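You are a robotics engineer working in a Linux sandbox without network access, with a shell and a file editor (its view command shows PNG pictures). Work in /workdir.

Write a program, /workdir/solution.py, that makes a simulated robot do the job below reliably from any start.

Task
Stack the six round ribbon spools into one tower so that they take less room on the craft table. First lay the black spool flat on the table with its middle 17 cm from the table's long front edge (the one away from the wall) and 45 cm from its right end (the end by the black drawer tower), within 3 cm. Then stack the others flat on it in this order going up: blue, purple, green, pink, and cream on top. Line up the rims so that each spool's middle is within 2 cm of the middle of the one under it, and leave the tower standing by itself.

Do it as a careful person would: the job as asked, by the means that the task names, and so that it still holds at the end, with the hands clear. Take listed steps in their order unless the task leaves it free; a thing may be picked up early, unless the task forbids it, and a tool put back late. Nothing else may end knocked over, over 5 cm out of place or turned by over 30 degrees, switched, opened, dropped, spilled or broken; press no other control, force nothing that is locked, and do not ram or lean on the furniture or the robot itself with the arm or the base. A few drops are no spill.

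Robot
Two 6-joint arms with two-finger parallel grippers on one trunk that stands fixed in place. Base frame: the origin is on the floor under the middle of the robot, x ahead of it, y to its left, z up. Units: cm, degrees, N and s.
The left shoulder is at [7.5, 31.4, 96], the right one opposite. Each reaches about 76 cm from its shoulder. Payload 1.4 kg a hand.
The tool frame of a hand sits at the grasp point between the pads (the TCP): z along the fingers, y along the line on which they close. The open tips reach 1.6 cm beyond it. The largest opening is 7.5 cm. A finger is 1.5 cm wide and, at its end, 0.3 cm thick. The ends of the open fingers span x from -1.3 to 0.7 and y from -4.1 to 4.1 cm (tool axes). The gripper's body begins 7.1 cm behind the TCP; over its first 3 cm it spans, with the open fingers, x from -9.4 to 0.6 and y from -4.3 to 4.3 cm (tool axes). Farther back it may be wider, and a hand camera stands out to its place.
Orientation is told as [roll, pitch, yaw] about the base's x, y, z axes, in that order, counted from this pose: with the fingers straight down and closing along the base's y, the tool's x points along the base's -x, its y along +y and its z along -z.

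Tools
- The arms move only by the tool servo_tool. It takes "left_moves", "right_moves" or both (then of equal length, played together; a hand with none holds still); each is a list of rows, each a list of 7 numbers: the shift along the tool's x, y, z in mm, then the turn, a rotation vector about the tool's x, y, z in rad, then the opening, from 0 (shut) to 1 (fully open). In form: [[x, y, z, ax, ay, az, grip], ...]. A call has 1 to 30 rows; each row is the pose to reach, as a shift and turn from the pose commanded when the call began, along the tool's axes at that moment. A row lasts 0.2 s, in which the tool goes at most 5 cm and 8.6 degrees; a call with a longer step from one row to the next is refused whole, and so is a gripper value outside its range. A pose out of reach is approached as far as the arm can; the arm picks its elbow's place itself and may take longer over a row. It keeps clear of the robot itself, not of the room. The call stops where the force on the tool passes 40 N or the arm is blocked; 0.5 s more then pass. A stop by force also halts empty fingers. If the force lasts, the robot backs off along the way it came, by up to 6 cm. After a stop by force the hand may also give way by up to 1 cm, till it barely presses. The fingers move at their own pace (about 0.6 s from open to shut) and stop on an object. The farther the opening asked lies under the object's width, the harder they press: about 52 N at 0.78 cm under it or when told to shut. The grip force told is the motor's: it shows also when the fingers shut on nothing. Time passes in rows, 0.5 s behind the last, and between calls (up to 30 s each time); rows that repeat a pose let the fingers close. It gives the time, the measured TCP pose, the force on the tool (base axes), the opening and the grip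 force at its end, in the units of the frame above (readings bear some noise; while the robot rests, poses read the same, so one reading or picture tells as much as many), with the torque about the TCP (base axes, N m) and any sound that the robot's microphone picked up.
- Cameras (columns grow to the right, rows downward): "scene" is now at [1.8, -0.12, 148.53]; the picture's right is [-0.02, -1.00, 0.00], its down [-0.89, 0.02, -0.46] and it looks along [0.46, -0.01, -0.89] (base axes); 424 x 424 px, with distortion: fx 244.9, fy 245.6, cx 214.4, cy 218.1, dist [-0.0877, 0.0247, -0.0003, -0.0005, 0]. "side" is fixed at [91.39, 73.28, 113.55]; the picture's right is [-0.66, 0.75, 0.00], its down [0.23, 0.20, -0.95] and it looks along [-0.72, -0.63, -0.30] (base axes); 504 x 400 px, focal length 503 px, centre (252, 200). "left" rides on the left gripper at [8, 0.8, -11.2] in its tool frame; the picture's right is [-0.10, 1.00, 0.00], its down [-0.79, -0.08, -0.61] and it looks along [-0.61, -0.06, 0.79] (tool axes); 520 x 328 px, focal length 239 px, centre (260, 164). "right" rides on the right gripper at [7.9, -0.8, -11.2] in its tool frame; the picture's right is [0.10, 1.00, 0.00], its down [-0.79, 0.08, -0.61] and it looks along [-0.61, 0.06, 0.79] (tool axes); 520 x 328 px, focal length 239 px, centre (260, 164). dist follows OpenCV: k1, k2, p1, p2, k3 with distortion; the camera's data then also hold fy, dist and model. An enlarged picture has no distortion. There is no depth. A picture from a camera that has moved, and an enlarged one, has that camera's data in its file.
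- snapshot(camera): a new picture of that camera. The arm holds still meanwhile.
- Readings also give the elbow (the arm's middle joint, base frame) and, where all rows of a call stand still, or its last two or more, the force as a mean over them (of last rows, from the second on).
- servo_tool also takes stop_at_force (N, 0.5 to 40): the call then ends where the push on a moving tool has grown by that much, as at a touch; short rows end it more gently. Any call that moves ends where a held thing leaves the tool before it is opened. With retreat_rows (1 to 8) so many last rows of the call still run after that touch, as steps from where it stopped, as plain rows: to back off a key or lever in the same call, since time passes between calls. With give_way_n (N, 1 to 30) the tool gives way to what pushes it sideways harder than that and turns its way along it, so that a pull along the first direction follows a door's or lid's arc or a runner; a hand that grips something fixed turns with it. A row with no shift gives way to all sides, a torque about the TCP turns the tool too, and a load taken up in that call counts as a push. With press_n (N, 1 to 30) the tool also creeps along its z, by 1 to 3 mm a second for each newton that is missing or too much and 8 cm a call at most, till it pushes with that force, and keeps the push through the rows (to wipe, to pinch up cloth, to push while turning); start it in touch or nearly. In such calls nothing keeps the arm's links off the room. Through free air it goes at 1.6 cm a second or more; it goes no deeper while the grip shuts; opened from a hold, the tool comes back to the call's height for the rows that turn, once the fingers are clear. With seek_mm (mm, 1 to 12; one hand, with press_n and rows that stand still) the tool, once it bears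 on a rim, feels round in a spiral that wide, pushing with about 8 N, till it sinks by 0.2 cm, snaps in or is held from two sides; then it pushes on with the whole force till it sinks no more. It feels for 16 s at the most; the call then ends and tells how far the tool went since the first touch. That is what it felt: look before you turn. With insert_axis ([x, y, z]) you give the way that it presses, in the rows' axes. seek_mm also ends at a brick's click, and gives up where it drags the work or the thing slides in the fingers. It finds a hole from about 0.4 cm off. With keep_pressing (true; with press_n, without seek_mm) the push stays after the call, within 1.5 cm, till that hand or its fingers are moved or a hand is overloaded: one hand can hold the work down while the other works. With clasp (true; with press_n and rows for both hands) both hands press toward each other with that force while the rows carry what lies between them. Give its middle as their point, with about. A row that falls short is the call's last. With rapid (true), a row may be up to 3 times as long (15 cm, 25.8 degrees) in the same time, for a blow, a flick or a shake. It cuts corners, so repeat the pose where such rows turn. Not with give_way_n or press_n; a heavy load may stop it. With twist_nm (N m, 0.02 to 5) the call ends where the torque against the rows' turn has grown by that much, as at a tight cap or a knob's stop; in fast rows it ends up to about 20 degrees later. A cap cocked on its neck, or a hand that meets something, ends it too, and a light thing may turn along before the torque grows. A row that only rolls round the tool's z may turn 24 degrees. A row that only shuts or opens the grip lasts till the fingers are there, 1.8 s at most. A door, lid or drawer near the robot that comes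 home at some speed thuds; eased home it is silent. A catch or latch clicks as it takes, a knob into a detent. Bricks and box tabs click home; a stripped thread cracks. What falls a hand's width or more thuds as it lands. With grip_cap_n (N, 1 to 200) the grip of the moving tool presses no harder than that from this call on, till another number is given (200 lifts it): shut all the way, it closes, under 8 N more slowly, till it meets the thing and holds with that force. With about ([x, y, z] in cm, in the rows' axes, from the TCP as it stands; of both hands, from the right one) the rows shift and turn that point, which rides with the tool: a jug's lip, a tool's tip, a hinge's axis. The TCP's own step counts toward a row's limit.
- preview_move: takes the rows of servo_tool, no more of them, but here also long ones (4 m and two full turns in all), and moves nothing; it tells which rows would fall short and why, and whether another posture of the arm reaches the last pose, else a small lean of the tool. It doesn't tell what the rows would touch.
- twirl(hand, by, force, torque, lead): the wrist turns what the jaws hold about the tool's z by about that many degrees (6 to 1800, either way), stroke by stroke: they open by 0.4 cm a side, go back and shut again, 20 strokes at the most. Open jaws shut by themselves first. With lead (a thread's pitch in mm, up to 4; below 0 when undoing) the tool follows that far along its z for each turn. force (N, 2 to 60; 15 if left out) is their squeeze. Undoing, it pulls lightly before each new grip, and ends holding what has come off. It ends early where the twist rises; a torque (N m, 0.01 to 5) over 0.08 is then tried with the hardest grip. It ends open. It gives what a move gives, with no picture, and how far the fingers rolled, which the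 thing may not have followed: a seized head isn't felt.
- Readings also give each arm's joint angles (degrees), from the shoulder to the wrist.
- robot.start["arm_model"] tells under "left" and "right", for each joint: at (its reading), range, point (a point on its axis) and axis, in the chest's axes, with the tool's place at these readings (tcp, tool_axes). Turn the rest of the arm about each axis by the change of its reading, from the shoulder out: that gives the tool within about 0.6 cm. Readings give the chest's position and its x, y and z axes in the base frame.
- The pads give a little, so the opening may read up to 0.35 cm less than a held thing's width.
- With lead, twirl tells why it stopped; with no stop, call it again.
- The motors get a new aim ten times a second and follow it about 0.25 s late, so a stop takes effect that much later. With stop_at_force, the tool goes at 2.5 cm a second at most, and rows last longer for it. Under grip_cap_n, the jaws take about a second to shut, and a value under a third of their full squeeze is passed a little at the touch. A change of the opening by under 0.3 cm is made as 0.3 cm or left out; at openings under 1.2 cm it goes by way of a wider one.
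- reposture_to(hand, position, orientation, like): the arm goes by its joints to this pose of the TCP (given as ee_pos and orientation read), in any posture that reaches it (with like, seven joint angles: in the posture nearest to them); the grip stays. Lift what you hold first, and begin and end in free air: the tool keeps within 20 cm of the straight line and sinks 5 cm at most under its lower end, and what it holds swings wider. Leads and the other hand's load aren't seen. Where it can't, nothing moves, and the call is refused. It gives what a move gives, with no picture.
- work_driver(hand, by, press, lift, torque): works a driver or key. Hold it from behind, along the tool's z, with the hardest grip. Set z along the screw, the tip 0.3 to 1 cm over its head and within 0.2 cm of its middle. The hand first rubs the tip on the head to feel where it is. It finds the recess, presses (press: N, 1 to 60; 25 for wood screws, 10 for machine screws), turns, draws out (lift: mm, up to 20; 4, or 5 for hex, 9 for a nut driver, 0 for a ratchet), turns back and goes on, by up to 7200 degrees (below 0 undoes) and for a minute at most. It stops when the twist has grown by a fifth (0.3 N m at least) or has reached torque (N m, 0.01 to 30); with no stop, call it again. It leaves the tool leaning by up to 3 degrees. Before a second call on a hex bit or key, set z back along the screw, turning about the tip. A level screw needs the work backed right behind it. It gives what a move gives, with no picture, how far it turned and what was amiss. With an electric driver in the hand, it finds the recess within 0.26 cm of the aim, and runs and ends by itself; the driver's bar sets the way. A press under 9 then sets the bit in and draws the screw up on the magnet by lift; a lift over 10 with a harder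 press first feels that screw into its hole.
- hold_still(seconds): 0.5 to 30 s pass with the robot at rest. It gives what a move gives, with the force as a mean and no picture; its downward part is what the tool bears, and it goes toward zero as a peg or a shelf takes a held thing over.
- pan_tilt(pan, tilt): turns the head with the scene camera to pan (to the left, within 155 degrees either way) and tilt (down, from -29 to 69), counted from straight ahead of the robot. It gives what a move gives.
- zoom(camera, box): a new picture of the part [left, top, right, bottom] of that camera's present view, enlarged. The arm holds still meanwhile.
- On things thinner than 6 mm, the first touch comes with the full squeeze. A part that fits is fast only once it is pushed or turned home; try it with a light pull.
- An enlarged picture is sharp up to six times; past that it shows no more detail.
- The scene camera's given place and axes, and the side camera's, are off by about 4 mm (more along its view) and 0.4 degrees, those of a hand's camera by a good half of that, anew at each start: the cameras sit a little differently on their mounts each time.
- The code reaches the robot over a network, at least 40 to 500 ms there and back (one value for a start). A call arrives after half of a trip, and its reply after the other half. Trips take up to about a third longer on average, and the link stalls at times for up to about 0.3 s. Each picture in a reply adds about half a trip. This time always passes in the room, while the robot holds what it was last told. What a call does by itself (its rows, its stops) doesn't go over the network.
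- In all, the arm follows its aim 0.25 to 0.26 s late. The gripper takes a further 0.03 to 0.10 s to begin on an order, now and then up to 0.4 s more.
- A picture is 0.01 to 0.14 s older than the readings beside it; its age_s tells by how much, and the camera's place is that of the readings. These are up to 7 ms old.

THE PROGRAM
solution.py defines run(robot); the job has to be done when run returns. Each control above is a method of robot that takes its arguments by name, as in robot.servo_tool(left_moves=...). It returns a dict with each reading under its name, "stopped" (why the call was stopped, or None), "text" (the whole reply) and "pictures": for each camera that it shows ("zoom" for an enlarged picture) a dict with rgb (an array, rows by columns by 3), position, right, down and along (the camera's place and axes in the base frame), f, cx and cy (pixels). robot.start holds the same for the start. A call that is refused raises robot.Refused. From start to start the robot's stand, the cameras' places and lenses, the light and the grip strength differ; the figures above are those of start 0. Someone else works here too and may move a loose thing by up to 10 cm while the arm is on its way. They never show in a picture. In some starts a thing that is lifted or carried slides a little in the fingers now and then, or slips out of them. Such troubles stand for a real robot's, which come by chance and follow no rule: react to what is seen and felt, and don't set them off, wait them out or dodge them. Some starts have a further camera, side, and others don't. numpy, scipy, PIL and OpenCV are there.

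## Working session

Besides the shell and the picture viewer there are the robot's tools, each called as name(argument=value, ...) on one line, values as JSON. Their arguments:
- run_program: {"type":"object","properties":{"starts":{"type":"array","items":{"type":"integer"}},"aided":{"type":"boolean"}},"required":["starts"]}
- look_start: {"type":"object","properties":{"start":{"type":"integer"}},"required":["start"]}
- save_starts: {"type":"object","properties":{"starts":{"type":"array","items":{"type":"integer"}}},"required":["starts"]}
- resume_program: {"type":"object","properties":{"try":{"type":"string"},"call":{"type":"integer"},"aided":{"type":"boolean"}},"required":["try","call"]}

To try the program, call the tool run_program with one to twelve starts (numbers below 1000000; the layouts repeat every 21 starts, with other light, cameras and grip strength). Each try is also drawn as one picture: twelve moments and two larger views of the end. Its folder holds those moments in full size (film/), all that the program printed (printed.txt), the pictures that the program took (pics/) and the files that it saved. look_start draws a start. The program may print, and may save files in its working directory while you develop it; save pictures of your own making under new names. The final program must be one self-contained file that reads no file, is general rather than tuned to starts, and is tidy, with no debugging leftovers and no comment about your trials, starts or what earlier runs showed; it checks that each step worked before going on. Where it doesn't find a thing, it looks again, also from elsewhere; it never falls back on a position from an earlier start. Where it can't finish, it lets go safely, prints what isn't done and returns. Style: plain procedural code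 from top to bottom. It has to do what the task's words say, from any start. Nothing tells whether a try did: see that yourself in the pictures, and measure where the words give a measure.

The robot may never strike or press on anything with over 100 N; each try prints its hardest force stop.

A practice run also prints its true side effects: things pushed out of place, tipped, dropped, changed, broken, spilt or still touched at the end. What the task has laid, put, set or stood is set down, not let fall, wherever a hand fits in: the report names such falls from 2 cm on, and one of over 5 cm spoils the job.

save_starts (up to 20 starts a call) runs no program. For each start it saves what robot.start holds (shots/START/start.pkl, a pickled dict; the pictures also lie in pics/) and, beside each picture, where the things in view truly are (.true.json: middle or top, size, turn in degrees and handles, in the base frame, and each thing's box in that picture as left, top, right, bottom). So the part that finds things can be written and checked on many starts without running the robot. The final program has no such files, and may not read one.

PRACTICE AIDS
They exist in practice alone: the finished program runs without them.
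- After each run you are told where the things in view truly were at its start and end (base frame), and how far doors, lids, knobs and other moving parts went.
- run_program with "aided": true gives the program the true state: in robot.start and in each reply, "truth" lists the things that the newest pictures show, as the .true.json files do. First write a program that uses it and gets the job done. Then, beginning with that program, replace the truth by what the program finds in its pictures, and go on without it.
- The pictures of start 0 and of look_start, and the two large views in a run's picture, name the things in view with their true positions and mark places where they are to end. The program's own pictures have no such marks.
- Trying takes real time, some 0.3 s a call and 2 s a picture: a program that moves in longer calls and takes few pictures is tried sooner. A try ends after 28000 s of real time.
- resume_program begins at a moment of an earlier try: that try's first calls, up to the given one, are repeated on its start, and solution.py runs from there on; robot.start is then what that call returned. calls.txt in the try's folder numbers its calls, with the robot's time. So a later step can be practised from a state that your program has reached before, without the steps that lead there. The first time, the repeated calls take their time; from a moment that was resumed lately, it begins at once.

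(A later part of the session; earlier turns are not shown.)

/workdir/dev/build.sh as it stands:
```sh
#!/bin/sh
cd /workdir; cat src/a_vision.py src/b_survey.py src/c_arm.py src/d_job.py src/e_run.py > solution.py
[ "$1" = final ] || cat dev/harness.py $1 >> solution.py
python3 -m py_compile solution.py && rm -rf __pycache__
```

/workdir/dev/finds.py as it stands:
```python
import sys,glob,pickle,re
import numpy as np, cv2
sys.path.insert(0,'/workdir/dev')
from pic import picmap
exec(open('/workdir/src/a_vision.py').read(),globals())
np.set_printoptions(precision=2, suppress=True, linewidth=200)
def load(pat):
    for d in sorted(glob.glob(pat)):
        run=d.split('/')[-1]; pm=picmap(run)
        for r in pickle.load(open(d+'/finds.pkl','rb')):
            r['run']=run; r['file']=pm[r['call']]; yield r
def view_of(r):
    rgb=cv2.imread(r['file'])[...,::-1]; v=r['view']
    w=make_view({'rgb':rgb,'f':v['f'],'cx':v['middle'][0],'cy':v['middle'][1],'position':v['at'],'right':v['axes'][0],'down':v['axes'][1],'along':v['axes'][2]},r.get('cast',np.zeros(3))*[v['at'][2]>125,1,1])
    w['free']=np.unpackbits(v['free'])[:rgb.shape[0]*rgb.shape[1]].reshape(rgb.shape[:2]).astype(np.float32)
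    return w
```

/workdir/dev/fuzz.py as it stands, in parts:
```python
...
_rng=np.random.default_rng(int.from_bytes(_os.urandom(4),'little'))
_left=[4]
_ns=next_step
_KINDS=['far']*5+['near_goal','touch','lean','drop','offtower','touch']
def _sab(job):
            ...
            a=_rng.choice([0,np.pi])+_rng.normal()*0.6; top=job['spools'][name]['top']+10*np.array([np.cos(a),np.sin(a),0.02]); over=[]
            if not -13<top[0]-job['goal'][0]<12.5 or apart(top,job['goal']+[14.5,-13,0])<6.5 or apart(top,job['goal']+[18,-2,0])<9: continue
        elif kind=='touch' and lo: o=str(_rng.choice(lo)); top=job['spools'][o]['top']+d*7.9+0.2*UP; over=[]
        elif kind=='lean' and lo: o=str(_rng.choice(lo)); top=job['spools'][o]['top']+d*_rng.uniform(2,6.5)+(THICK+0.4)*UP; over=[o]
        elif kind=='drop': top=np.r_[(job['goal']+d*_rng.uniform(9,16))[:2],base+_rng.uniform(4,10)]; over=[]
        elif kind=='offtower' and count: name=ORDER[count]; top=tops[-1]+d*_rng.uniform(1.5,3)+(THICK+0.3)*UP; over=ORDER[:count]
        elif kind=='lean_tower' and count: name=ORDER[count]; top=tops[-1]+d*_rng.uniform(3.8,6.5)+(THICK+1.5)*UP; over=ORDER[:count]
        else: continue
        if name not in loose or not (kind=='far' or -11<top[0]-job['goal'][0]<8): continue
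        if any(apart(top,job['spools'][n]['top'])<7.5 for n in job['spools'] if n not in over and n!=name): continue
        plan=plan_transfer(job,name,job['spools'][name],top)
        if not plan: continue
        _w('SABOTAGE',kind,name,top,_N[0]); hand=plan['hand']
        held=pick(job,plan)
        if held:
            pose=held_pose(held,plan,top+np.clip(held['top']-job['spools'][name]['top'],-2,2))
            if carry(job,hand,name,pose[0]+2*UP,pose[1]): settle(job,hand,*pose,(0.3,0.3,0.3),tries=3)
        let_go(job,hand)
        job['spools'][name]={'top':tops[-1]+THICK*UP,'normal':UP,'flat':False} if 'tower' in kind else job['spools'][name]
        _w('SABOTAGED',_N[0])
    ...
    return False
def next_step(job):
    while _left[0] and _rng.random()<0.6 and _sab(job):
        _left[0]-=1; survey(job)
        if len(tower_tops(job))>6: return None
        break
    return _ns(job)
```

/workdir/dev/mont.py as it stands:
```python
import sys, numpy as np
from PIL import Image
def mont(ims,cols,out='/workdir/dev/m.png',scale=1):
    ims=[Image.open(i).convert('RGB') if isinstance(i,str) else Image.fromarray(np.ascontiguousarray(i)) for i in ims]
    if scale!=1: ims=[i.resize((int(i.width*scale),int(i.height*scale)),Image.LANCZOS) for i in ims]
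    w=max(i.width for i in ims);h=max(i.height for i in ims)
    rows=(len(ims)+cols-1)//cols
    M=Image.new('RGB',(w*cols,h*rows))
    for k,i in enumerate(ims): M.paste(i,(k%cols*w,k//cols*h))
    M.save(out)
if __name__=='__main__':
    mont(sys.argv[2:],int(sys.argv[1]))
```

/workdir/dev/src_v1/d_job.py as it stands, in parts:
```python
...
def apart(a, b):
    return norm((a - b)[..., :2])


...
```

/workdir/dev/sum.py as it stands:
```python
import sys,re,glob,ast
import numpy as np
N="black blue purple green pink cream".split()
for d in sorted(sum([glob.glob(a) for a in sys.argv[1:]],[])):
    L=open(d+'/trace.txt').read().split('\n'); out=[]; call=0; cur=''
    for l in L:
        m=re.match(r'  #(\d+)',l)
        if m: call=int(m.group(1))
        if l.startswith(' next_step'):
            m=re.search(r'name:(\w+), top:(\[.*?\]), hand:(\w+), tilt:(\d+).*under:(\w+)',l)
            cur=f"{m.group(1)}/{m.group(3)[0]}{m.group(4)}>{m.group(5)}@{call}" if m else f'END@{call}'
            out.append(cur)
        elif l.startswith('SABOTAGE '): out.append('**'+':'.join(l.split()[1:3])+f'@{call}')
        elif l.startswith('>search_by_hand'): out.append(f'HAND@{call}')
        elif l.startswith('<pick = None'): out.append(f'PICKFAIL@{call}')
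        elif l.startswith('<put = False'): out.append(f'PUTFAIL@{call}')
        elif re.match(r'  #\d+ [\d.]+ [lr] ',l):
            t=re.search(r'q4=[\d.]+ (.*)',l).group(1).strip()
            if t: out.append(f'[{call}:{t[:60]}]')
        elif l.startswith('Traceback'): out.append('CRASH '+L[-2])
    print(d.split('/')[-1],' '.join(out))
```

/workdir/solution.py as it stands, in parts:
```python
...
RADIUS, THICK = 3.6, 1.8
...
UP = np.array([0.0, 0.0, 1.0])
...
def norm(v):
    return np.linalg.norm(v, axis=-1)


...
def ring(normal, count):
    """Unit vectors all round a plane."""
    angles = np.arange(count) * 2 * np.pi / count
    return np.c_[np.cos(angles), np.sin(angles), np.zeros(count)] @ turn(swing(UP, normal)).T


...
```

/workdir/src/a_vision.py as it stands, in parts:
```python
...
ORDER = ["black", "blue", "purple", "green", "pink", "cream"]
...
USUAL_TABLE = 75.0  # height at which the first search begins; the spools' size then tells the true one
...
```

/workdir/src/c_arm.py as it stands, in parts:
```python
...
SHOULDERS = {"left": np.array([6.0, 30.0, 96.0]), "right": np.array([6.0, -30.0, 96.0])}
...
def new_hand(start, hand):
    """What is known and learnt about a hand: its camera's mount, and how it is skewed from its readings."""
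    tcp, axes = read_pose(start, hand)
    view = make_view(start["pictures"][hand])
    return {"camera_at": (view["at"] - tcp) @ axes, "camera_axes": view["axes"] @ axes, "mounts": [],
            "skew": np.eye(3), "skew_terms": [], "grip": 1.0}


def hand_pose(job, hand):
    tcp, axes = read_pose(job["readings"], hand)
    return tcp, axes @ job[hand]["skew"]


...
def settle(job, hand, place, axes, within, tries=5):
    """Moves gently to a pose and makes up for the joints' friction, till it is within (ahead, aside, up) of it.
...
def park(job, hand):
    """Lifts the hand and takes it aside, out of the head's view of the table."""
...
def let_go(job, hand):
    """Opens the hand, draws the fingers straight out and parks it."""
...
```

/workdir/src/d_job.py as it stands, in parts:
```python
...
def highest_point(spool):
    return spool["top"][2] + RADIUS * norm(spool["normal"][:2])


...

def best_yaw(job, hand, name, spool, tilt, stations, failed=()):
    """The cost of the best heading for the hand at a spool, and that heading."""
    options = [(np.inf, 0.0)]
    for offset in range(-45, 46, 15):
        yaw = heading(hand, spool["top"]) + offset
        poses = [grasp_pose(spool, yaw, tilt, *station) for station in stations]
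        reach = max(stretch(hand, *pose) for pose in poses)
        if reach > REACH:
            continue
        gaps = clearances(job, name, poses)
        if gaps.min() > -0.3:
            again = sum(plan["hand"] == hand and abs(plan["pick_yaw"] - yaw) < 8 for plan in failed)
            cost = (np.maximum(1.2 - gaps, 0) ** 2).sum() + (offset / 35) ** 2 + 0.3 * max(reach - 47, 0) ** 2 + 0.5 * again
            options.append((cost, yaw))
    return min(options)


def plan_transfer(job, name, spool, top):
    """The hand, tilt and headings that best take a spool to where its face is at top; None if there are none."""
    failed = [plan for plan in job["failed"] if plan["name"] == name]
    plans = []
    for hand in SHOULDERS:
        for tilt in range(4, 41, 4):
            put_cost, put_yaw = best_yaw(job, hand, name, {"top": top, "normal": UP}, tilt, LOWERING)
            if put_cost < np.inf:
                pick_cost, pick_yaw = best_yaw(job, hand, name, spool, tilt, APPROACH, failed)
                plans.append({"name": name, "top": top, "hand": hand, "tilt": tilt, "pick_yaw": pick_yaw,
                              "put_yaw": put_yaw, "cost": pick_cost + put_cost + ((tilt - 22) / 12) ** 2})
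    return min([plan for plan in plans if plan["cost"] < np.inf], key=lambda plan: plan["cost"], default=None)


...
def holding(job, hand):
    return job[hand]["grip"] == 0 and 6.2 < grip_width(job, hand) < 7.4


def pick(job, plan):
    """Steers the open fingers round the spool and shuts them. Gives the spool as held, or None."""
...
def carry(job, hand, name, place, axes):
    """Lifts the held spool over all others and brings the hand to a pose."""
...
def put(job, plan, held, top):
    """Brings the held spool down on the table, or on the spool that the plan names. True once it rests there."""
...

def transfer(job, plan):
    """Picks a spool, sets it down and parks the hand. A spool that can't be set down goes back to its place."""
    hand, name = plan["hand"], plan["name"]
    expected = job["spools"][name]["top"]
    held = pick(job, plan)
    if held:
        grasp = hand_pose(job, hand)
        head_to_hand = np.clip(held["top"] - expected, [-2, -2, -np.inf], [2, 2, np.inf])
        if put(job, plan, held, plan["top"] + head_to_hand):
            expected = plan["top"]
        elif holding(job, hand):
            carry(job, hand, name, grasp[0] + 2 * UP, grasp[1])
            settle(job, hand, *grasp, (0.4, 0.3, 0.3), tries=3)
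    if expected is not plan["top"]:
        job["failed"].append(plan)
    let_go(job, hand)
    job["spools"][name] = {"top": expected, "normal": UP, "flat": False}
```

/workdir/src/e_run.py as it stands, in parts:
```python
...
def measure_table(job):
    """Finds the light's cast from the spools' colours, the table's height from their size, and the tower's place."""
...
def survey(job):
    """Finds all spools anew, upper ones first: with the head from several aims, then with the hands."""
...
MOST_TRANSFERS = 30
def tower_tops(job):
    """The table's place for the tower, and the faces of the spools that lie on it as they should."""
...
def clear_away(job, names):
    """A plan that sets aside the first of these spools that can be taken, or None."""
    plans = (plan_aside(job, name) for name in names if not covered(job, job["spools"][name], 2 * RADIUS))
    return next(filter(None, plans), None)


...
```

run_program(starts=[40,47,32,33,34,35,36,37], aided=true)

```text
start 40: the program ran to its end; ended at 273 s after 206 calls; force stops 0; side effects: none; picture: runs/014_start40/film.png
truly, at the start (base frame, cm): ribbon spool middle [52.0, 19.0, 75.9], turned -90.0 degrees; craft table front strip top [46.5, 50.0, 75.0], turned -90.0 degrees; ribbon spool middle [52.0, -5.0, 75.9], turned -90.0 degrees; ribbon spool middle [39.0, 7.0, 75.9], turned -90.0 degrees; ribbon spool middle [43.0, -17.0, 75.9], turned -90.0 degrees; ribbon spool middle [41.0, -5.0, 75.9], turned -90.0 degrees; ribbon spool middle [41.0, 19.0, 75.9], turned -90.0 degrees; bone folder middle [64.5, -8.3, 75.2], turned 82.0 degrees; pencil middle [62.5, -27.0, 75.4], turned -87.0 degrees; paper glue bottle middle [68.0, 5.0, 80.6], turned 80.0 degrees
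truly, at the end (base frame, cm): ribbon spool middle [49.6, 7.8, 75.9], turned -104.0 degrees; craft table front strip top [46.5, 50.0, 75.0], turned -90.0 degrees; ribbon spool middle [49.6, 8.0, 77.7], turned -74.0 degrees; ribbon spool middle [49.4, 8.1, 79.5], turned -82.0 degrees; ribbon spool middle [49.5, 8.0, 81.3], turned -78.0 degrees; ribbon spool middle [49.2, 8.2, 83.1], turned -72.0 degrees; ribbon spool middle [49.1, 8.2, 84.9], turned -104.0 degrees
The tower stands.

start 47: the program ran to its end; ended at 666 s after 352 calls; force stops 0; side effects: none; picture: runs/014_start47/film.png
truly, at the start (base frame, cm): ribbon spool middle [52.0, 19.0, 75.9], turned -90.0 degrees; craft table front strip top [46.5, 50.0, 75.0], turned -90.0 degrees; ribbon spool middle [52.0, -5.0, 75.9], turned -90.0 degrees; ribbon spool middle [39.0, 7.0, 75.9], turned -90.0 degrees; ribbon spool middle [43.0, -17.0, 75.9], turned -90.0 degrees; ribbon spool middle [41.0, -5.0, 75.9], turned -90.0 degrees; ribbon spool middle [41.0, 19.0, 75.9], turned -90.0 degrees
truly, at the end (base frame, cm): ribbon spool middle [49.5, 7.2, 75.9], turned -102.0 degrees; craft table front strip top [46.5, 50.0, 75.0], turned -90.0 degrees; ribbon spool middle [49.5, 7.2, 77.7], turned -78.0 degrees; ribbon spool middle [49.4, 7.5, 79.5], turned -83.0 degrees; ribbon spool middle [42.9, -17.0, 75.9], turned -89.0 degrees; ribbon spool middle [56.6, 3.4, 75.9], turned -73.0 degrees; ribbon spool middle [43.1, 19.3, 75.9], turned -88.0 degrees
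Not stacked: green, pink, cream

start 32: the program ran to its end; ended at 271 s after 200 calls; force stops 0; side effects: none; picture: runs/014_start32/film.png
truly, at the start (base frame, cm): ribbon spool middle [52.0, 19.0, 75.9], turned -90.0 degrees; craft table front strip top [46.5, 50.0, 75.0], turned -90.0 degrees; ribbon spool middle [52.0, -5.0, 75.9], turned -90.0 degrees; ribbon spool middle [39.0, 7.0, 75.9], turned -90.0 degrees; ribbon spool middle [43.0, -17.0, 75.9], turned -90.0 degrees; ribbon spool middle [41.0, -5.0, 75.9], turned -90.0 degrees; ribbon spool middle [41.0, 19.0, 75.9], turned -90.0 degrees; bone folder middle [64.5, -8.3, 75.2], turned 82.0 degrees; pencil middle [62.5, -27.0, 75.4], turned -87.0 degrees; paper glue bottle middle [68.0, 5.0, 80.6], turned 80.0 degrees; rose picture panel middle [70.1, 60.0, 75.3], turned -165.0 degrees
truly, at the end (base frame, cm): ribbon spool middle [49.1, 7.2, 75.9], turned -104.0 degrees; craft table front strip top [46.5, 50.0, 75.0], turned -90.0 degrees; ribbon spool middle [49.1, 7.2, 77.7], turned -78.0 degrees; ribbon spool middle [49.1, 7.3, 79.5], turned -83.0 degrees; ribbon spool middle [49.0, 7.6, 81.3], turned -69.0 degrees; ribbon spool middle [48.8, 7.7, 83.1], turned -73.0 degrees; ribbon spool middle [48.6, 7.7, 84.9], turned -96.0 degrees
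truly, parts that move: glue gun trigger slides from 0 (shut) to 12 (open) mm: -0 at the start, -0 to -0 on the way, -0 at the end
The tower stands.

start 33: the program ran to its end; ended at 448 s after 296 calls; force stops 0; side effects: none; picture: runs/014_start33/film.png
truly, at the start (base frame, cm): ribbon spool middle [52.0, 24.0, 75.9], turned -90.0 degrees; craft table front strip top [46.5, 55.0, 75.0], turned -90.0 degrees; ribbon spool middle [52.0, 0.0, 75.9], turned -90.0 degrees; ribbon spool middle [39.0, 12.0, 75.9], turned -90.0 degrees; ribbon spool middle [43.0, -12.0, 75.9], turned -90.0 degrees; ribbon spool middle [41.0, 0.0, 75.9], turned -90.0 degrees; ribbon spool middle [41.0, 24.0, 75.9], turned -90.0 degrees; bone folder middle [64.5, -3.3, 75.2], turned 82.0 degrees; pencil middle [62.5, -22.0, 75.4], turned -87.0 degrees; paper glue bottle middle [68.0, 10.0, 80.6], turned 80.0 degrees; eraser middle [75.0, -3.5, 75.6], turned -70.0 degrees
truly, at the end (base frame, cm): ribbon spool middle [50.6, 12.0, 75.9], turned -104.0 degrees; craft table front strip top [46.5, 55.0, 75.0], turned -90.0 degrees; ribbon spool middle [50.6, 12.0, 77.7], turned -63.0 degrees; ribbon spool middle [50.5, 11.7, 79.5], turned -82.0 degrees; ribbon spool middle [50.6, 11.9, 81.3], turned -64.0 degrees; ribbon spool middle [50.5, 12.0, 83.1], turned -72.0 degrees; ribbon spool middle [50.4, 12.0, 84.9], turned -89.0 degrees
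The tower stands.

start 34: the program ran to its end; ended at 348 s after 264 calls; force stops 0; side effects: none; picture: runs/014_start34/film.png
truly, at the start (base frame, cm): ribbon spool middle [47.0, 19.0, 75.9], turned -90.0 degrees; craft table front strip top [41.5, 50.0, 75.0], turned -90.0 degrees; ribbon spool middle [47.0, -5.0, 75.9], turned -90.0 degrees; ribbon spool middle [34.0, 7.0, 75.9], turned -90.0 degrees; ribbon spool middle [38.0, -17.0, 75.9], turned -90.0 degrees; ribbon spool middle [36.0, -5.0, 75.9], turned -90.0 degrees; ribbon spool middle [36.0, 19.0, 75.9], turned -90.0 degrees; bone folder middle [59.5, -8.3, 75.2], turned 82.0 degrees; pencil middle [57.5, -27.0, 75.4], turned -87.0 degrees; paper glue bottle middle [63.0, 5.0, 80.6], turned 80.0 degrees; eraser middle [70.0, -8.5, 75.6], turned -70.0 degrees; tacky glue bottle middle [72.0, 7.0, 81.5], turned 85.0 degrees
truly, at the end (base frame, cm): ribbon spool middle [44.9, 7.5, 75.9], turned -101.0 degrees; craft table front strip top [41.5, 50.0, 75.0], turned -90.0 degrees; ribbon spool middle [45.1, 7.7, 77.7], turned -77.0 degrees; ribbon spool middle [45.1, 7.6, 79.5], turned -131.0 degrees; ribbon spool middle [45.0, 7.7, 81.3], turned -68.0 degrees; ribbon spool middle [44.9, 7.8, 83.1], turned -57.0 degrees; ribbon spool middle [44.8, 7.8, 84.9], turned -97.0 degrees; pencil middle [57.5, -27.0, 75.4], turned -87.0 degrees
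truly, parts that move: glue gun trigger slides from 0 (shut) to 12 (open) mm: -0 at the start, -0 to -0 on the way, -0 at the end
The tower stands.

start 35: the program ran to its end; ended at 361 s after 263 calls; force stops 0; side effects: none; picture: runs/014_start35/film.png
truly, at the start (base frame, cm): ribbon spool middle [52.0, 19.0, 75.9], turned -90.0 degrees; craft table front strip top [46.5, 50.0, 75.0], turned -90.0 degrees; ribbon spool middle [52.0, -5.0, 75.9], turned -90.0 degrees; ribbon spool middle [39.0, 7.0, 75.9], turned -90.0 degrees; ribbon spool middle [43.0, -17.0, 75.9], turned -90.0 degrees; ribbon spool middle [41.0, -5.0, 75.9], turned -90.0 degrees; ribbon spool middle [41.0, 19.0, 75.9], turned -90.0 degrees; bone folder middle [64.5, -8.3, 75.2], turned 82.0 degrees; pencil middle [62.5, -27.0, 75.4], turned -87.0 degrees; paper glue bottle middle [68.0, 5.0, 80.6], turned 80.0 degrees; eraser middle [75.0, -8.5, 75.6], turned -70.0 degrees
truly, at the end (base frame, cm): ribbon spool middle [49.3, 6.8, 75.9], turned -105.0 degrees; craft table front strip top [46.5, 50.0, 75.0], turned -90.0 degrees; ribbon spool middle [49.4, 6.9, 77.7], turned -81.0 degrees; ribbon spool middle [49.3, 6.7, 79.5], turned -114.0 degrees; ribbon spool middle [49.3, 6.7, 81.3], turned -70.0 degrees; ribbon spool middle [49.4, 7.0, 83.1], turned -73.0 degrees; ribbon spool middle [49.3, 7.0, 84.9], turned -114.0 degrees
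truly, parts that move: glue gun switch slides from 0 (shut) to 7 (open) mm: 0 at the start, 0 to 0 on the way, 0 at the end
The tower stands.

start 36: the program ran to its end; ended at 372 s after 278 calls; force stops 0; side effects: none; picture: runs/014_start36/film.png
truly, at the start (base frame, cm): ribbon spool middle [47.0, 19.0, 75.9], turned -90.0 degrees; craft table front strip top [41.5, 50.0, 75.0], turned -90.0 degrees; ribbon spool middle [47.0, -5.0, 75.9], turned -90.0 degrees; ribbon spool middle [34.0, 7.0, 75.9], turned -90.0 degrees; ribbon spool middle [38.0, -17.0, 75.9], turned -90.0 degrees; ribbon spool middle [36.0, -5.0, 75.9], turned -90.0 degrees; ribbon spool middle [36.0, 19.0, 75.9], turned -90.0 degrees; bone folder middle [59.5, -8.3, 75.2], turned 82.0 degrees; pencil middle [57.5, -27.0, 75.4], turned -87.0 degrees; paper glue bottle middle [63.0, 5.0, 80.6], turned 80.0 degrees; eraser middle [70.0, -8.5, 75.6], turned -70.0 degrees; tacky glue bottle middle [72.0, 7.0, 81.5], turned 85.0 degrees
truly, at the end (base frame, cm): ribbon spool middle [44.6, 7.1, 75.9], turned -107.0 degrees; craft table front strip top [41.5, 50.0, 75.0], turned -90.0 degrees; ribbon spool middle [44.7, 7.1, 77.7], turned -81.0 degrees; ribbon spool middle [44.7, 7.1, 79.5], turned -81.0 degrees; ribbon spool middle [44.8, 7.1, 81.3], turned -63.0 degrees; ribbon spool middle [44.7, 7.3, 83.1], turned -70.0 degrees; ribbon spool middle [44.7, 7.6, 84.9], turned -100.0 degrees; pencil middle [57.5, -27.0, 75.4], turned -87.0 degrees
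The tower stands.

start 37: the program ran to its end; ended at 405 s after 282 calls; force stops 0; side effects: none; picture: runs/014_start37/film.png
truly, at the start (base frame, cm): ribbon spool middle [52.0, 19.0, 75.9], turned -90.0 degrees; craft table front strip top [46.5, 50.0, 75.0], turned -90.0 degrees; ribbon spool middle [52.0, -5.0, 75.9], turned -90.0 degrees; ribbon spool middle [39.0, 7.0, 75.9], turned -90.0 degrees; ribbon spool middle [43.0, -17.0, 75.9], turned -90.0 degrees; ribbon spool middle [41.0, -5.0, 75.9], turned -90.0 degrees; ribbon spool middle [41.0, 19.0, 75.9], turned -90.0 degrees; paper glue bottle middle [68.0, 5.0, 80.6], turned 80.0 degrees; bone folder middle [64.5, -8.3, 75.2], turned 82.0 degrees; ivory paper rosebud middle [75.6, 32.4, 75.7], turned -12.0 degrees; pencil middle [62.5, -27.0, 75.4], turned -87.0 degrees; small pale pink paper rose middle [76.6, 29.9, 75.9], turned 89.0 degrees; tacky glue bottle middle [77.0, 7.0, 81.5], turned 85.0 degrees; small pale pink paper rose middle [79.7, 33.8, 76.4], turned 119.0 degrees
truly, at the end (base frame, cm): ribbon spool middle [49.6, 7.4, 75.9], turned -76.0 degrees; craft table front strip top [46.5, 50.0, 75.0], turned -90.0 degrees; ribbon spool middle [49.3, 7.5, 77.7], turned -79.0 degrees; ribbon spool middle [49.0, 7.7, 79.5], turned -82.0 degrees; ribbon spool middle [48.9, 7.8, 81.3], turned -66.0 degrees; ribbon spool middle [48.8, 8.0, 83.1], turned -74.0 degrees; ribbon spool middle [48.7, 7.9, 84.9], turned -96.0 degrees
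truly, parts that move: glue gun switch slides from 0 (shut) to 7 (open) mm: 0 at the start, 0 to 0 on the way, 0 at the end; glue gun trigger slides from 0 (shut) to 12 (open) mm: -0 at the start, -0 to -0 on the way, -0 at the end
The tower stands.
```

```bash
cd /workdir; python3 dev/sum.py 'runs/014*' | cut -c1-800
```

```text
014_start32 black/l24>None@12 blue/r32>black@37 purple/l24>blue@62 **drop:cream@87 green/r32>purple@109 pink/l24>green@135 **drop:cream@159 cream/l24>pink@177
014_start33 **far:purple@12 purple/l24>None@31 **lean:purple@58 purple/l24>None@79 black/l24>None@104 **drop:blue@130 blue/l24>black@152 **far:purple@178 purple/l24>blue@197 green/l24>purple@221 pink/l24>green@247 cream/l24>pink@272
014_start34 **far:green@12 black/l24>None@30 **lean:blue@54 blue/r24>black@75 **touch:purple@99 purple/r24>blue@119 green/r24>purple@144 **offtower:pink@166 pink/l24>None@188 pink/l24>green@215 cream/l24>pink@242
014_start35 black/l24>None@12 **far:green@36 blue/l32>black@55 **touch:purple@79 purple/l24>blue@98 **lean:cream@119 cream/r28>None@142 **far:pink@172 green/r32>purple@191 pink/l24>green@216 cream/l24>pink@241
014_start36 **lean:pink@12 pink/l24>None@34 black/l24>None@57 blue/l24>black@80 **far:cream@105 purple/l24>blue@123 **lean:green@145 green/l24>purple@165 **far:cream@187 cream/l24>None@205 pink/l24>green@229 cream/l24>pink@253
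014_start37 **lean:black@12 black/l20>None@33 **near_goal:cream@56 cream/l24>None@73 blue/l32>black@103 **touch:pink@129 purple/l24>blue@148 green/l36>purple@173 pink/l24>green@208 **far:cream@240 cream/l24>pink@259
014_start40 black/l24>None@12 **drop:blue@34 PICKFAIL@39 blue/r32>black@43 **touch:green@69 purple/l24>blue@92 green/l24>purple@116 pink/l24>green@141 **far:cream@166 cream/l24>pink@184
014_start47 black/l24>None@12 **lean:cream@37 cream/l32>None@61 blue/r28>black@87 **far:green@112 purple/l24>blue@132 **near_goal:pink@156 pink/l28>None@176 PICKFAIL@178 **far:green@182 pink/l28>None@202 PICKFAIL@204 pink/l28>None@208 PICKFAIL@210 pink/l28>None@214 PICKFAIL@216 pink/l28>None@220 PICKFAIL@222 pink/l28>None@226 PICKFAIL@228 pink/l28>None@232 PICKFAIL@234 pink/l24>None@238 PICKFAIL@240 pink/l28>None@244 PICKFAIL@246 pink/l24>None@250 PICKFAIL@252 pink/l28>None@256 PICKFAIL@258 pink/l24>None@262 PICKFAIL@264 pink/l28>None@268 PICKFAIL@270 pink/l24>None@274 PICKFAIL@276 pink/l24>None@280 PICKFAIL@282 pink/l28>None@286 PICKFAIL@288 pink/l24>None@292 PICKFAIL@294 pink/l24>None@298 PICKFAIL@300 pink/l28>None@304 PICKFAIL@306 pink/l24>None@310 PICKFAIL@312 pink/l24>None@316 PICKFAI
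```

```bash
cd /workdir/dev; python3 t6.py 014_start47 178,216,240,252; grep -E "^ next_step" ../runs/014_start47/trace.txt | sed -n 5,14p | cut -c1-150
```

```text
178 ['pink'] [56.73  2.52 76.28] (8.0,) {'doubt': 0.25}
   [56.64  3.67 76.72] 0.7 q 0.42 [5.08 0.46 0.11] [0.59 0.61 0.27 0.71 0.08 0.48]
216 ['pink'] [56.73  2.52 76.28] (8.0,) {'doubt': 0.25}
   [56.5   3.74 76.79] 0.3 q 0.42 [5.05 0.46 0.1 ] [0.59 0.61 0.28 0.71 0.08 0.48]
240 ['pink'] [56.73  2.52 76.28] (8.0,) {'doubt': 0.25}
   [56.59  3.63 76.84] 0.5 q 0.57 [5.09 0.47 0.08] [0.6  0.62 0.3  0.71 0.09 0.47]
252 ['pink'] [56.73  2.52 76.28] (8.0,) {'doubt': 0.25}
   [56.59  3.69 76.88] 0.4 q 0.55 [5.08 0.47 0.08] [0.59 0.62 0.3  0.71 0.09 0.47]
 next_step() = {name:pink, top:[43.09 -5.7  76.28], hand:left, tilt:28, pick_yaw:-28.45, put_yaw:-43.91, cost:7.03, under:None}
 next_step() = {name:pink, top:[43.09 -5.7  76.28], hand:left, tilt:28, pick_yaw:-28.45, put_yaw:-43.91, cost:7.53, under:None}
 next_step() = {name:pink, top:[43.09 -5.7  76.28], hand:left, tilt:28, pick_yaw:-28.45, put_yaw:-43.91, cost:8.03, under:None}
 next_step() = {name:pink, top:[43.09 -5.7  76.28], hand:left, tilt:28, pick_yaw:-28.45, put_yaw:-43.91, cost:8.53, under:None}
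 next_step() = {name:pink, top:[43.09 -5.7  76.28], hand:left, tilt:28, pick_yaw:-28.45, put_yaw:-43.91, cost:9.03, under:None}
 next_step() = {name:pink, top:[43.09 -5.7  76.28], hand:left, tilt:28, pick_yaw:-28.45, put_yaw:-43.91, cost:9.53, under:None}
 next_step() = {name:pink, top:[43.09 -5.7  76.28], hand:left, tilt:28, pick_yaw:-28.45, put_yaw:-43.91, cost:10.03, under:None}
 next_step() = {name:pink, top:[43.09 -5.7  76.28], hand:left, tilt:24, pick_yaw:-43.45, put_yaw:-43.91, cost:10.38, under:None}
 next_step() = {name:pink, top:[43.09 -5.7  76.28], hand:left, tilt:28, pick_yaw:-28.45, put_yaw:-43.91, cost:10.72, under:None}
 next_step() = {name:pink, top:[43.09 -5.7  76.28], hand:left, tilt:24, pick_yaw:-43.45, put_yaw:-43.91, cost:11.07, under:None}
```

View /workdir/dev/m.png

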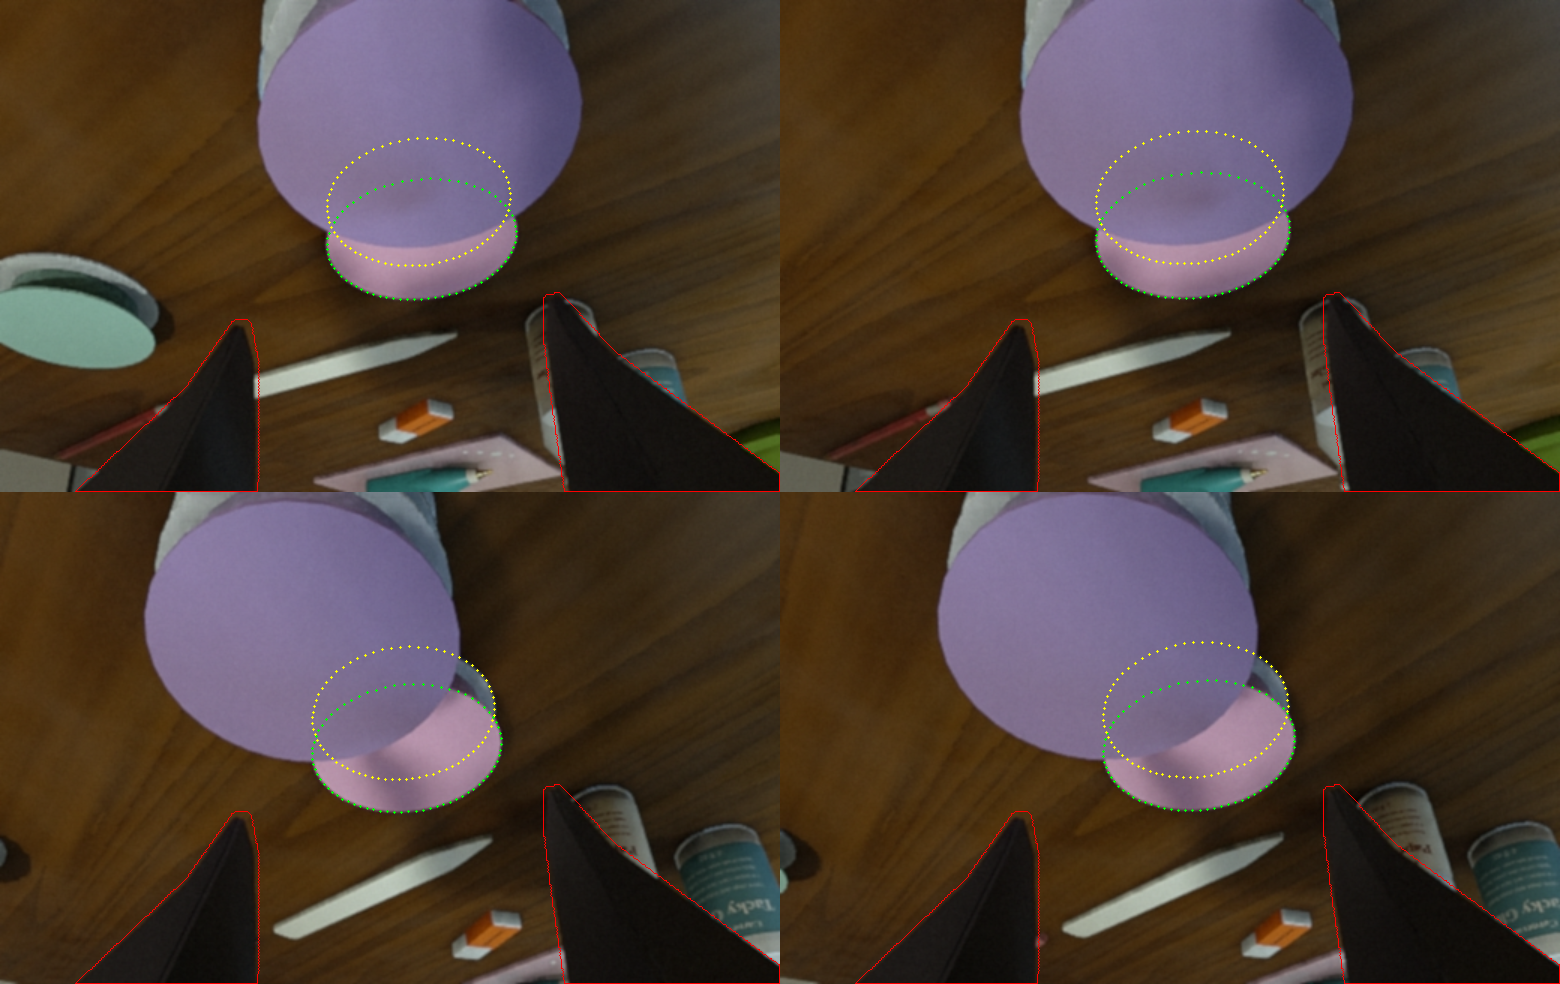

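```bash
cd /workdir; python3 - <<'E'
p='src/d_job.py'; s=open(p).read()
s=s.replace('''def best_yaw(''','''def hidden_share(job, hand, name, spool, poses):
    """The largest share of a spool's rim that higher spools hide from the hand's camera in these poses."""
    cameras = np.array([place + axes @ job[hand]["camera_at"] for place, axes in poses])[:, None]
    rays = spool["top"] - THICK / 2 * UP + RADIUS * ring(UP, 16) - cameras
    hidden = np.zeros(rays.shape[:2], bool)
    for other, upper in job["spools"].items():
        if other != name and upper["top"][2] > spool["top"][2] + THICK / 2:
            hidden |= apart(cameras + rays * (upper["top"][2] - cameras[..., 2:]) / rays[..., 2:], upper["top"]) < RADIUS
    return hidden.mean(1).max()


def best_yaw(''')
s=s.replace('''        if gaps.min() > -0.3:
            again = sum(plan["hand"] == hand and abs(plan["pick_yaw"] - yaw) < 8 for plan in failed)
            cost = (np.maximum(1.2 - gaps, 0) ** 2).sum() + (offset / 35) ** 2 + 0.3 * max(reach - 47, 0) ** 2 + 0.5 * again
            options.append((cost, yaw))
''','''        hidden = hidden_share(job, hand, name, spool, poses)
        if gaps.min() > -0.3 and hidden < 0.35:
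            again = sum(1 + (abs(plan["pick_yaw"] - yaw) < 8) for plan in failed if plan["hand"] == hand)
            tight = (np.maximum(1.2 - gaps, 0) ** 2).sum() + 0.3 * max(reach - 47, 0) ** 2
            options.append((tight + (offset / 35) ** 2 + 12 * hidden + again, yaw))
''')
s=s.replace('''    failed = [plan for plan in job["failed"] if plan["name"] == name]
''','''    failed = [plan for plan in job["failed"] if norm(plan["from"] - spool["top"]) < 1]
''')
s=s.replace('''plans.append({"name": name, "top": top, "hand": hand, "tilt": tilt, "pick_yaw": pick_yaw,
                              "put_yaw": put_yaw, "cost"''','''plans.append({"name": name, "top": top, "hand": hand, "tilt": tilt, "from": spool["top"],
                              "pick_yaw": pick_yaw, "put_yaw": put_yaw, "cost"''')
open(p,'w').write(s)
E
dev/build.sh final; cat > dev/t9.py <<'E'
exec(open('/workdir/solution.py').read())
import time
for goal in ([50,12,75.],[50,7,75.],[45,7,75.]):
    goal=np.array(goal); print(goal,' '.join(f'{a:4d}' for a in range(0,360,30)))
    for n,d in ((1,7.3),(2,7.3),(3,7.3),(5,7.3),(2,10),(5,10),(5,13)):
        row=''
        for a in range(0,360,30):
            job={'table':75,'spools':{k:{'top':goal+(k+1)*THICK*UP,'normal':UP} for k in range(n)},'failed':[],'left':{'camera_at':np.array([8,.8,-11.2])},'right':{'camera_at':np.array([8,-.8,-11.2])}}
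            s={'top':goal+[d*np.cos(np.radians(a)),d*np.sin(np.radians(a)),THICK],'normal':UP}
            t=time.time(); p=plan_transfer(job,'a',s,goal+(n+1)*THICK*UP)
            if p: row+=f" {p['hand'][0]}{p['cost']:3.0f}"
            else:
                q=plan_transfer(job,'a',s,np.array([38,-4,76.8])); row+=' ....' if not q else ' rel '
        print(f'n={n} d={d:4.1f}   ',row)
print(time.time()-t)
E
python3 dev/t9.py
```

```text
[50. 12. 75.]    0   30   60   90  120  150  180  210  240  270  300  330
n=1 d= 7.3     l  4 l  4 l  8 l  5 l  4 l  3 l  3 l  4 r  5 l  5 l  4 l  4
n=2 d= 7.3     .... .... .... l  5 l  4 l  3 l  3 l  4 r  6 r  6 r  9 ....
n=3 d= 7.3     .... .... .... l  5 l  4 l  3 l  3 l  4 r  6 r  6 r  9 ....
n=5 d= 7.3     .... .... .... l  6 l  4 l  3 l  4 l  5 r  6 r  7 r 10 ....
n=2 d=10.0     l  4 l  4 l  4 l  3 l  3 l  3 l  3 l  3 l  3 l  4 l  4 l  6
n=5 d=10.0     .... l  6 l  4 l  4 l  4 l  3 l  3 l  4 l  4 l  5 r  7 ....
n=5 d=13.0     l  7 l  4 l  3 l  3 l  3 l  3 l  3 l  3 l  3 l  3 l  5 l 10
[50.  7. 75.]    0   30   60   90  120  150  180  210  240  270  300  330
n=1 d= 7.3     l  4 l  5 l  7 l  4 l  3 l  3 l  3 r  4 r  4 r  4 l  4 l  4
n=2 d= 7.3     .... .... l  9 l  5 l  4 l  3 l  3 r  4 r  4 r  5 r  7 ....
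n=3 d= 7.3     .... .... l 10 l  5 l  4 l  3 l  4 r  4 r  4 r  5 r  7 ....
n=5 d= 7.3     .... .... l 14 l  6 l  4 l  3 l  4 r  5 r  5 r  5 r  8 ....
n=2 d=10.0     l  5 l  4 l  4 l  3 l  3 l  3 l  3 l  3 l  4 l  4 r  4 r  6
n=5 d=10.0     l 14 l  6 l  4 l  4 l  3 l  3 l  3 l  4 l  4 r  5 r  5 r  8
n=5 d=13.0     l  8 l  4 l  3 l  3 l  3 l  3 l  3 l  3 l  3 l  4 r  5 r  6
[45.  7. 75.]    0   30   60   90  120  150  180  210  240  270  300  330
n=1 d= 7.3     l  4 l  5 r  5 l  4 l  3 l  3 l  3 r  3 r  3 r  4 l  4 l  3
n=2 d= 7.3     l 10 l 10 l  9 l  4 l  3 l  3 l  3 r  3 r  3 r  4 r  5 l 10
n=3 d= 7.3     .... .... l  9 l  5 l  4 l  3 l  4 r  4 r  4 r  4 r  6 ....
n=5 d= 7.3     .... .... l 12 l  5 l  4 l  3 l  4 r  4 r  4 r  4 r  7 ....
n=2 d=10.0     l  3 l  4 l  4 l  3 l  3 l  3 l  3 l  3 r  3 r  3 r  3 r  4
n=5 d=10.0     l  9 l  6 l  4 l  4 l  3 l  3 l  3 r  4 r  4 r  4 r  4 r  5
n=5 d=13.0     l  5 l  3 l  3 l  3 l  3 l  3 l  3 l  3 l  3 l  3 r  4 r  4
0.08824300765991211
```

```bash
cd /workdir; python3 - <<'E'
p='src/e_run.py'; s=open(p).read()
a=s.index('def next_step')
s=s[:a]+'''def next_step(job, tops):
    """The transfer to make next, or None: what is in the way goes aside, then the next spool goes on the tower."""
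    count = len(tops) - 1
    name, under = ORDER[count], ORDER[count - 1] if count else None
    loose = {other: job["spools"][other] for other in ORDER[count:] if other in job["spools"]}
    near = [other for other in loose if apart(loose[other]["top"], tops[-1]) < 9.5]
    raised = [other for other in loose if highest_point(loose[other]) > job["table"] + 1.5 * THICK]
    taken = any(apart(loose[other]["top"], tops[-1]) < 2 * RADIUS - 0.4 for other in near if under or other != name)
    # A spool close behind the tower can be taken only once the tower is lower.
    last_resort = [under] if under and near else []
    if taken or set(near + raised) - {name}:
        in_the_way = sorted(set(near + raised), key=lambda other: (-highest_point(loose[other]), -ORDER.index(other)))
        plan = clear_away(job, in_the_way + last_resort)
        if plan or taken:
            return plan
    if name not in loose:
        return None
    if plan := plan_transfer(job, name, loose[name], tops[-1] + THICK * UP):
        return {**plan, "under": under}
    gaps = {other: apart(spool["top"], loose[name]["top"]) for other, spool in loose.items()}
    return clear_away(job, sorted((other for other in loose if gaps[other] < 12), key=gaps.get) + last_resort)


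def run(robot):
    job = {"robot": robot, "readings": robot.start, "aim": None, "cast": np.zeros(3), "table": USUAL_TABLE,
           "spools": {}, "failed": []}
    for hand in SHOULDERS:
        job[hand] = new_hand(robot.start, hand)
        park(job, hand)
    if not measure_table(job):
        print("Nothing is stacked: the spools or the table's edges were not found.")
        return
    for transfers in range(MOST_TRANSFERS + 1):
        survey(job)
        tops = tower_tops(job)
        left_over = ORDER[len(tops) - 1:]
        if not left_over:
            print("The tower stands.")
            return
        plan = next_step(job, tops)
        if not plan or transfers == MOST_TRANSFERS:
            break
        transfer(job, plan)
    print("Not stacked:", ", ".join(left_over))
'''
open(p,'w').write(s)

p='src/d_job.py'; s=open(p).read()
a=s.index('def transfer(')
s=s[:a]+'''def transfer(job, plan):
    """Picks a spool, sets it down and parks the hand. A spool that can't be set down goes back to its place."""
    hand, name = plan["hand"], plan["name"]
    held = pick(job, plan)
    grasp = hand_pose(job, hand)
    # Head and hand disagree a little on where things are; the grasp tells by how much.
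    done = held and put(job, plan, held, plan["top"] + np.clip(held["top"] - plan["from"], [-2, -2, -4], [2, 2, 4]))
    if not done:
        job["failed"].append(plan)
        if holding(job, hand):
            carry(job, hand, name, grasp[0] + 2 * UP, grasp[1])
            settle(job, hand, *grasp, (0.4, 0.3, 0.3), tries=3)
    let_go(job, hand)
    job["spools"][name] = {"top": plan["top" if done else "from"], "normal": UP, "flat": False}
'''
open(p,'w').write(s)

p='dev/fuzz.py'; s=open(p).read()
s=s.replace("def next_step(job):","def next_step(job,tops):").replace("return _ns(job)","return _ns(job,tower_tops(job))")
s=s.replace("_KINDS=['far']*5+['near_goal','touch','lean','drop','offtower','touch']","_KINDS=['near_goal']*6+['far','touch','lean','offtower','touch']")
s=s.replace("_left=[4]","_left=[3]").replace("_rng.random()<0.6","_rng.random()<(0.6 if len(tops)>2 else 0.2)").replace("-11<top[0]-job['goal'][0]<8)","-11<top[0]-job['goal'][0]<9)")
s=s.replace("        plan=plan_transfer(job,name,job['spools'][name],top)\n","        _h=hidden_share; globals()['hidden_share']=lambda j,h,n,sp,ps:(0 if sp['top'] is top else _h(j,h,n,sp,ps))\n        plan=plan_transfer(job,name,job['spools'][name],top); globals()['hidden_share']=_h\n")
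open(p,'w').write(s)
E
dev/build.sh dev/fuzz.py
```

```text
(no output)
```

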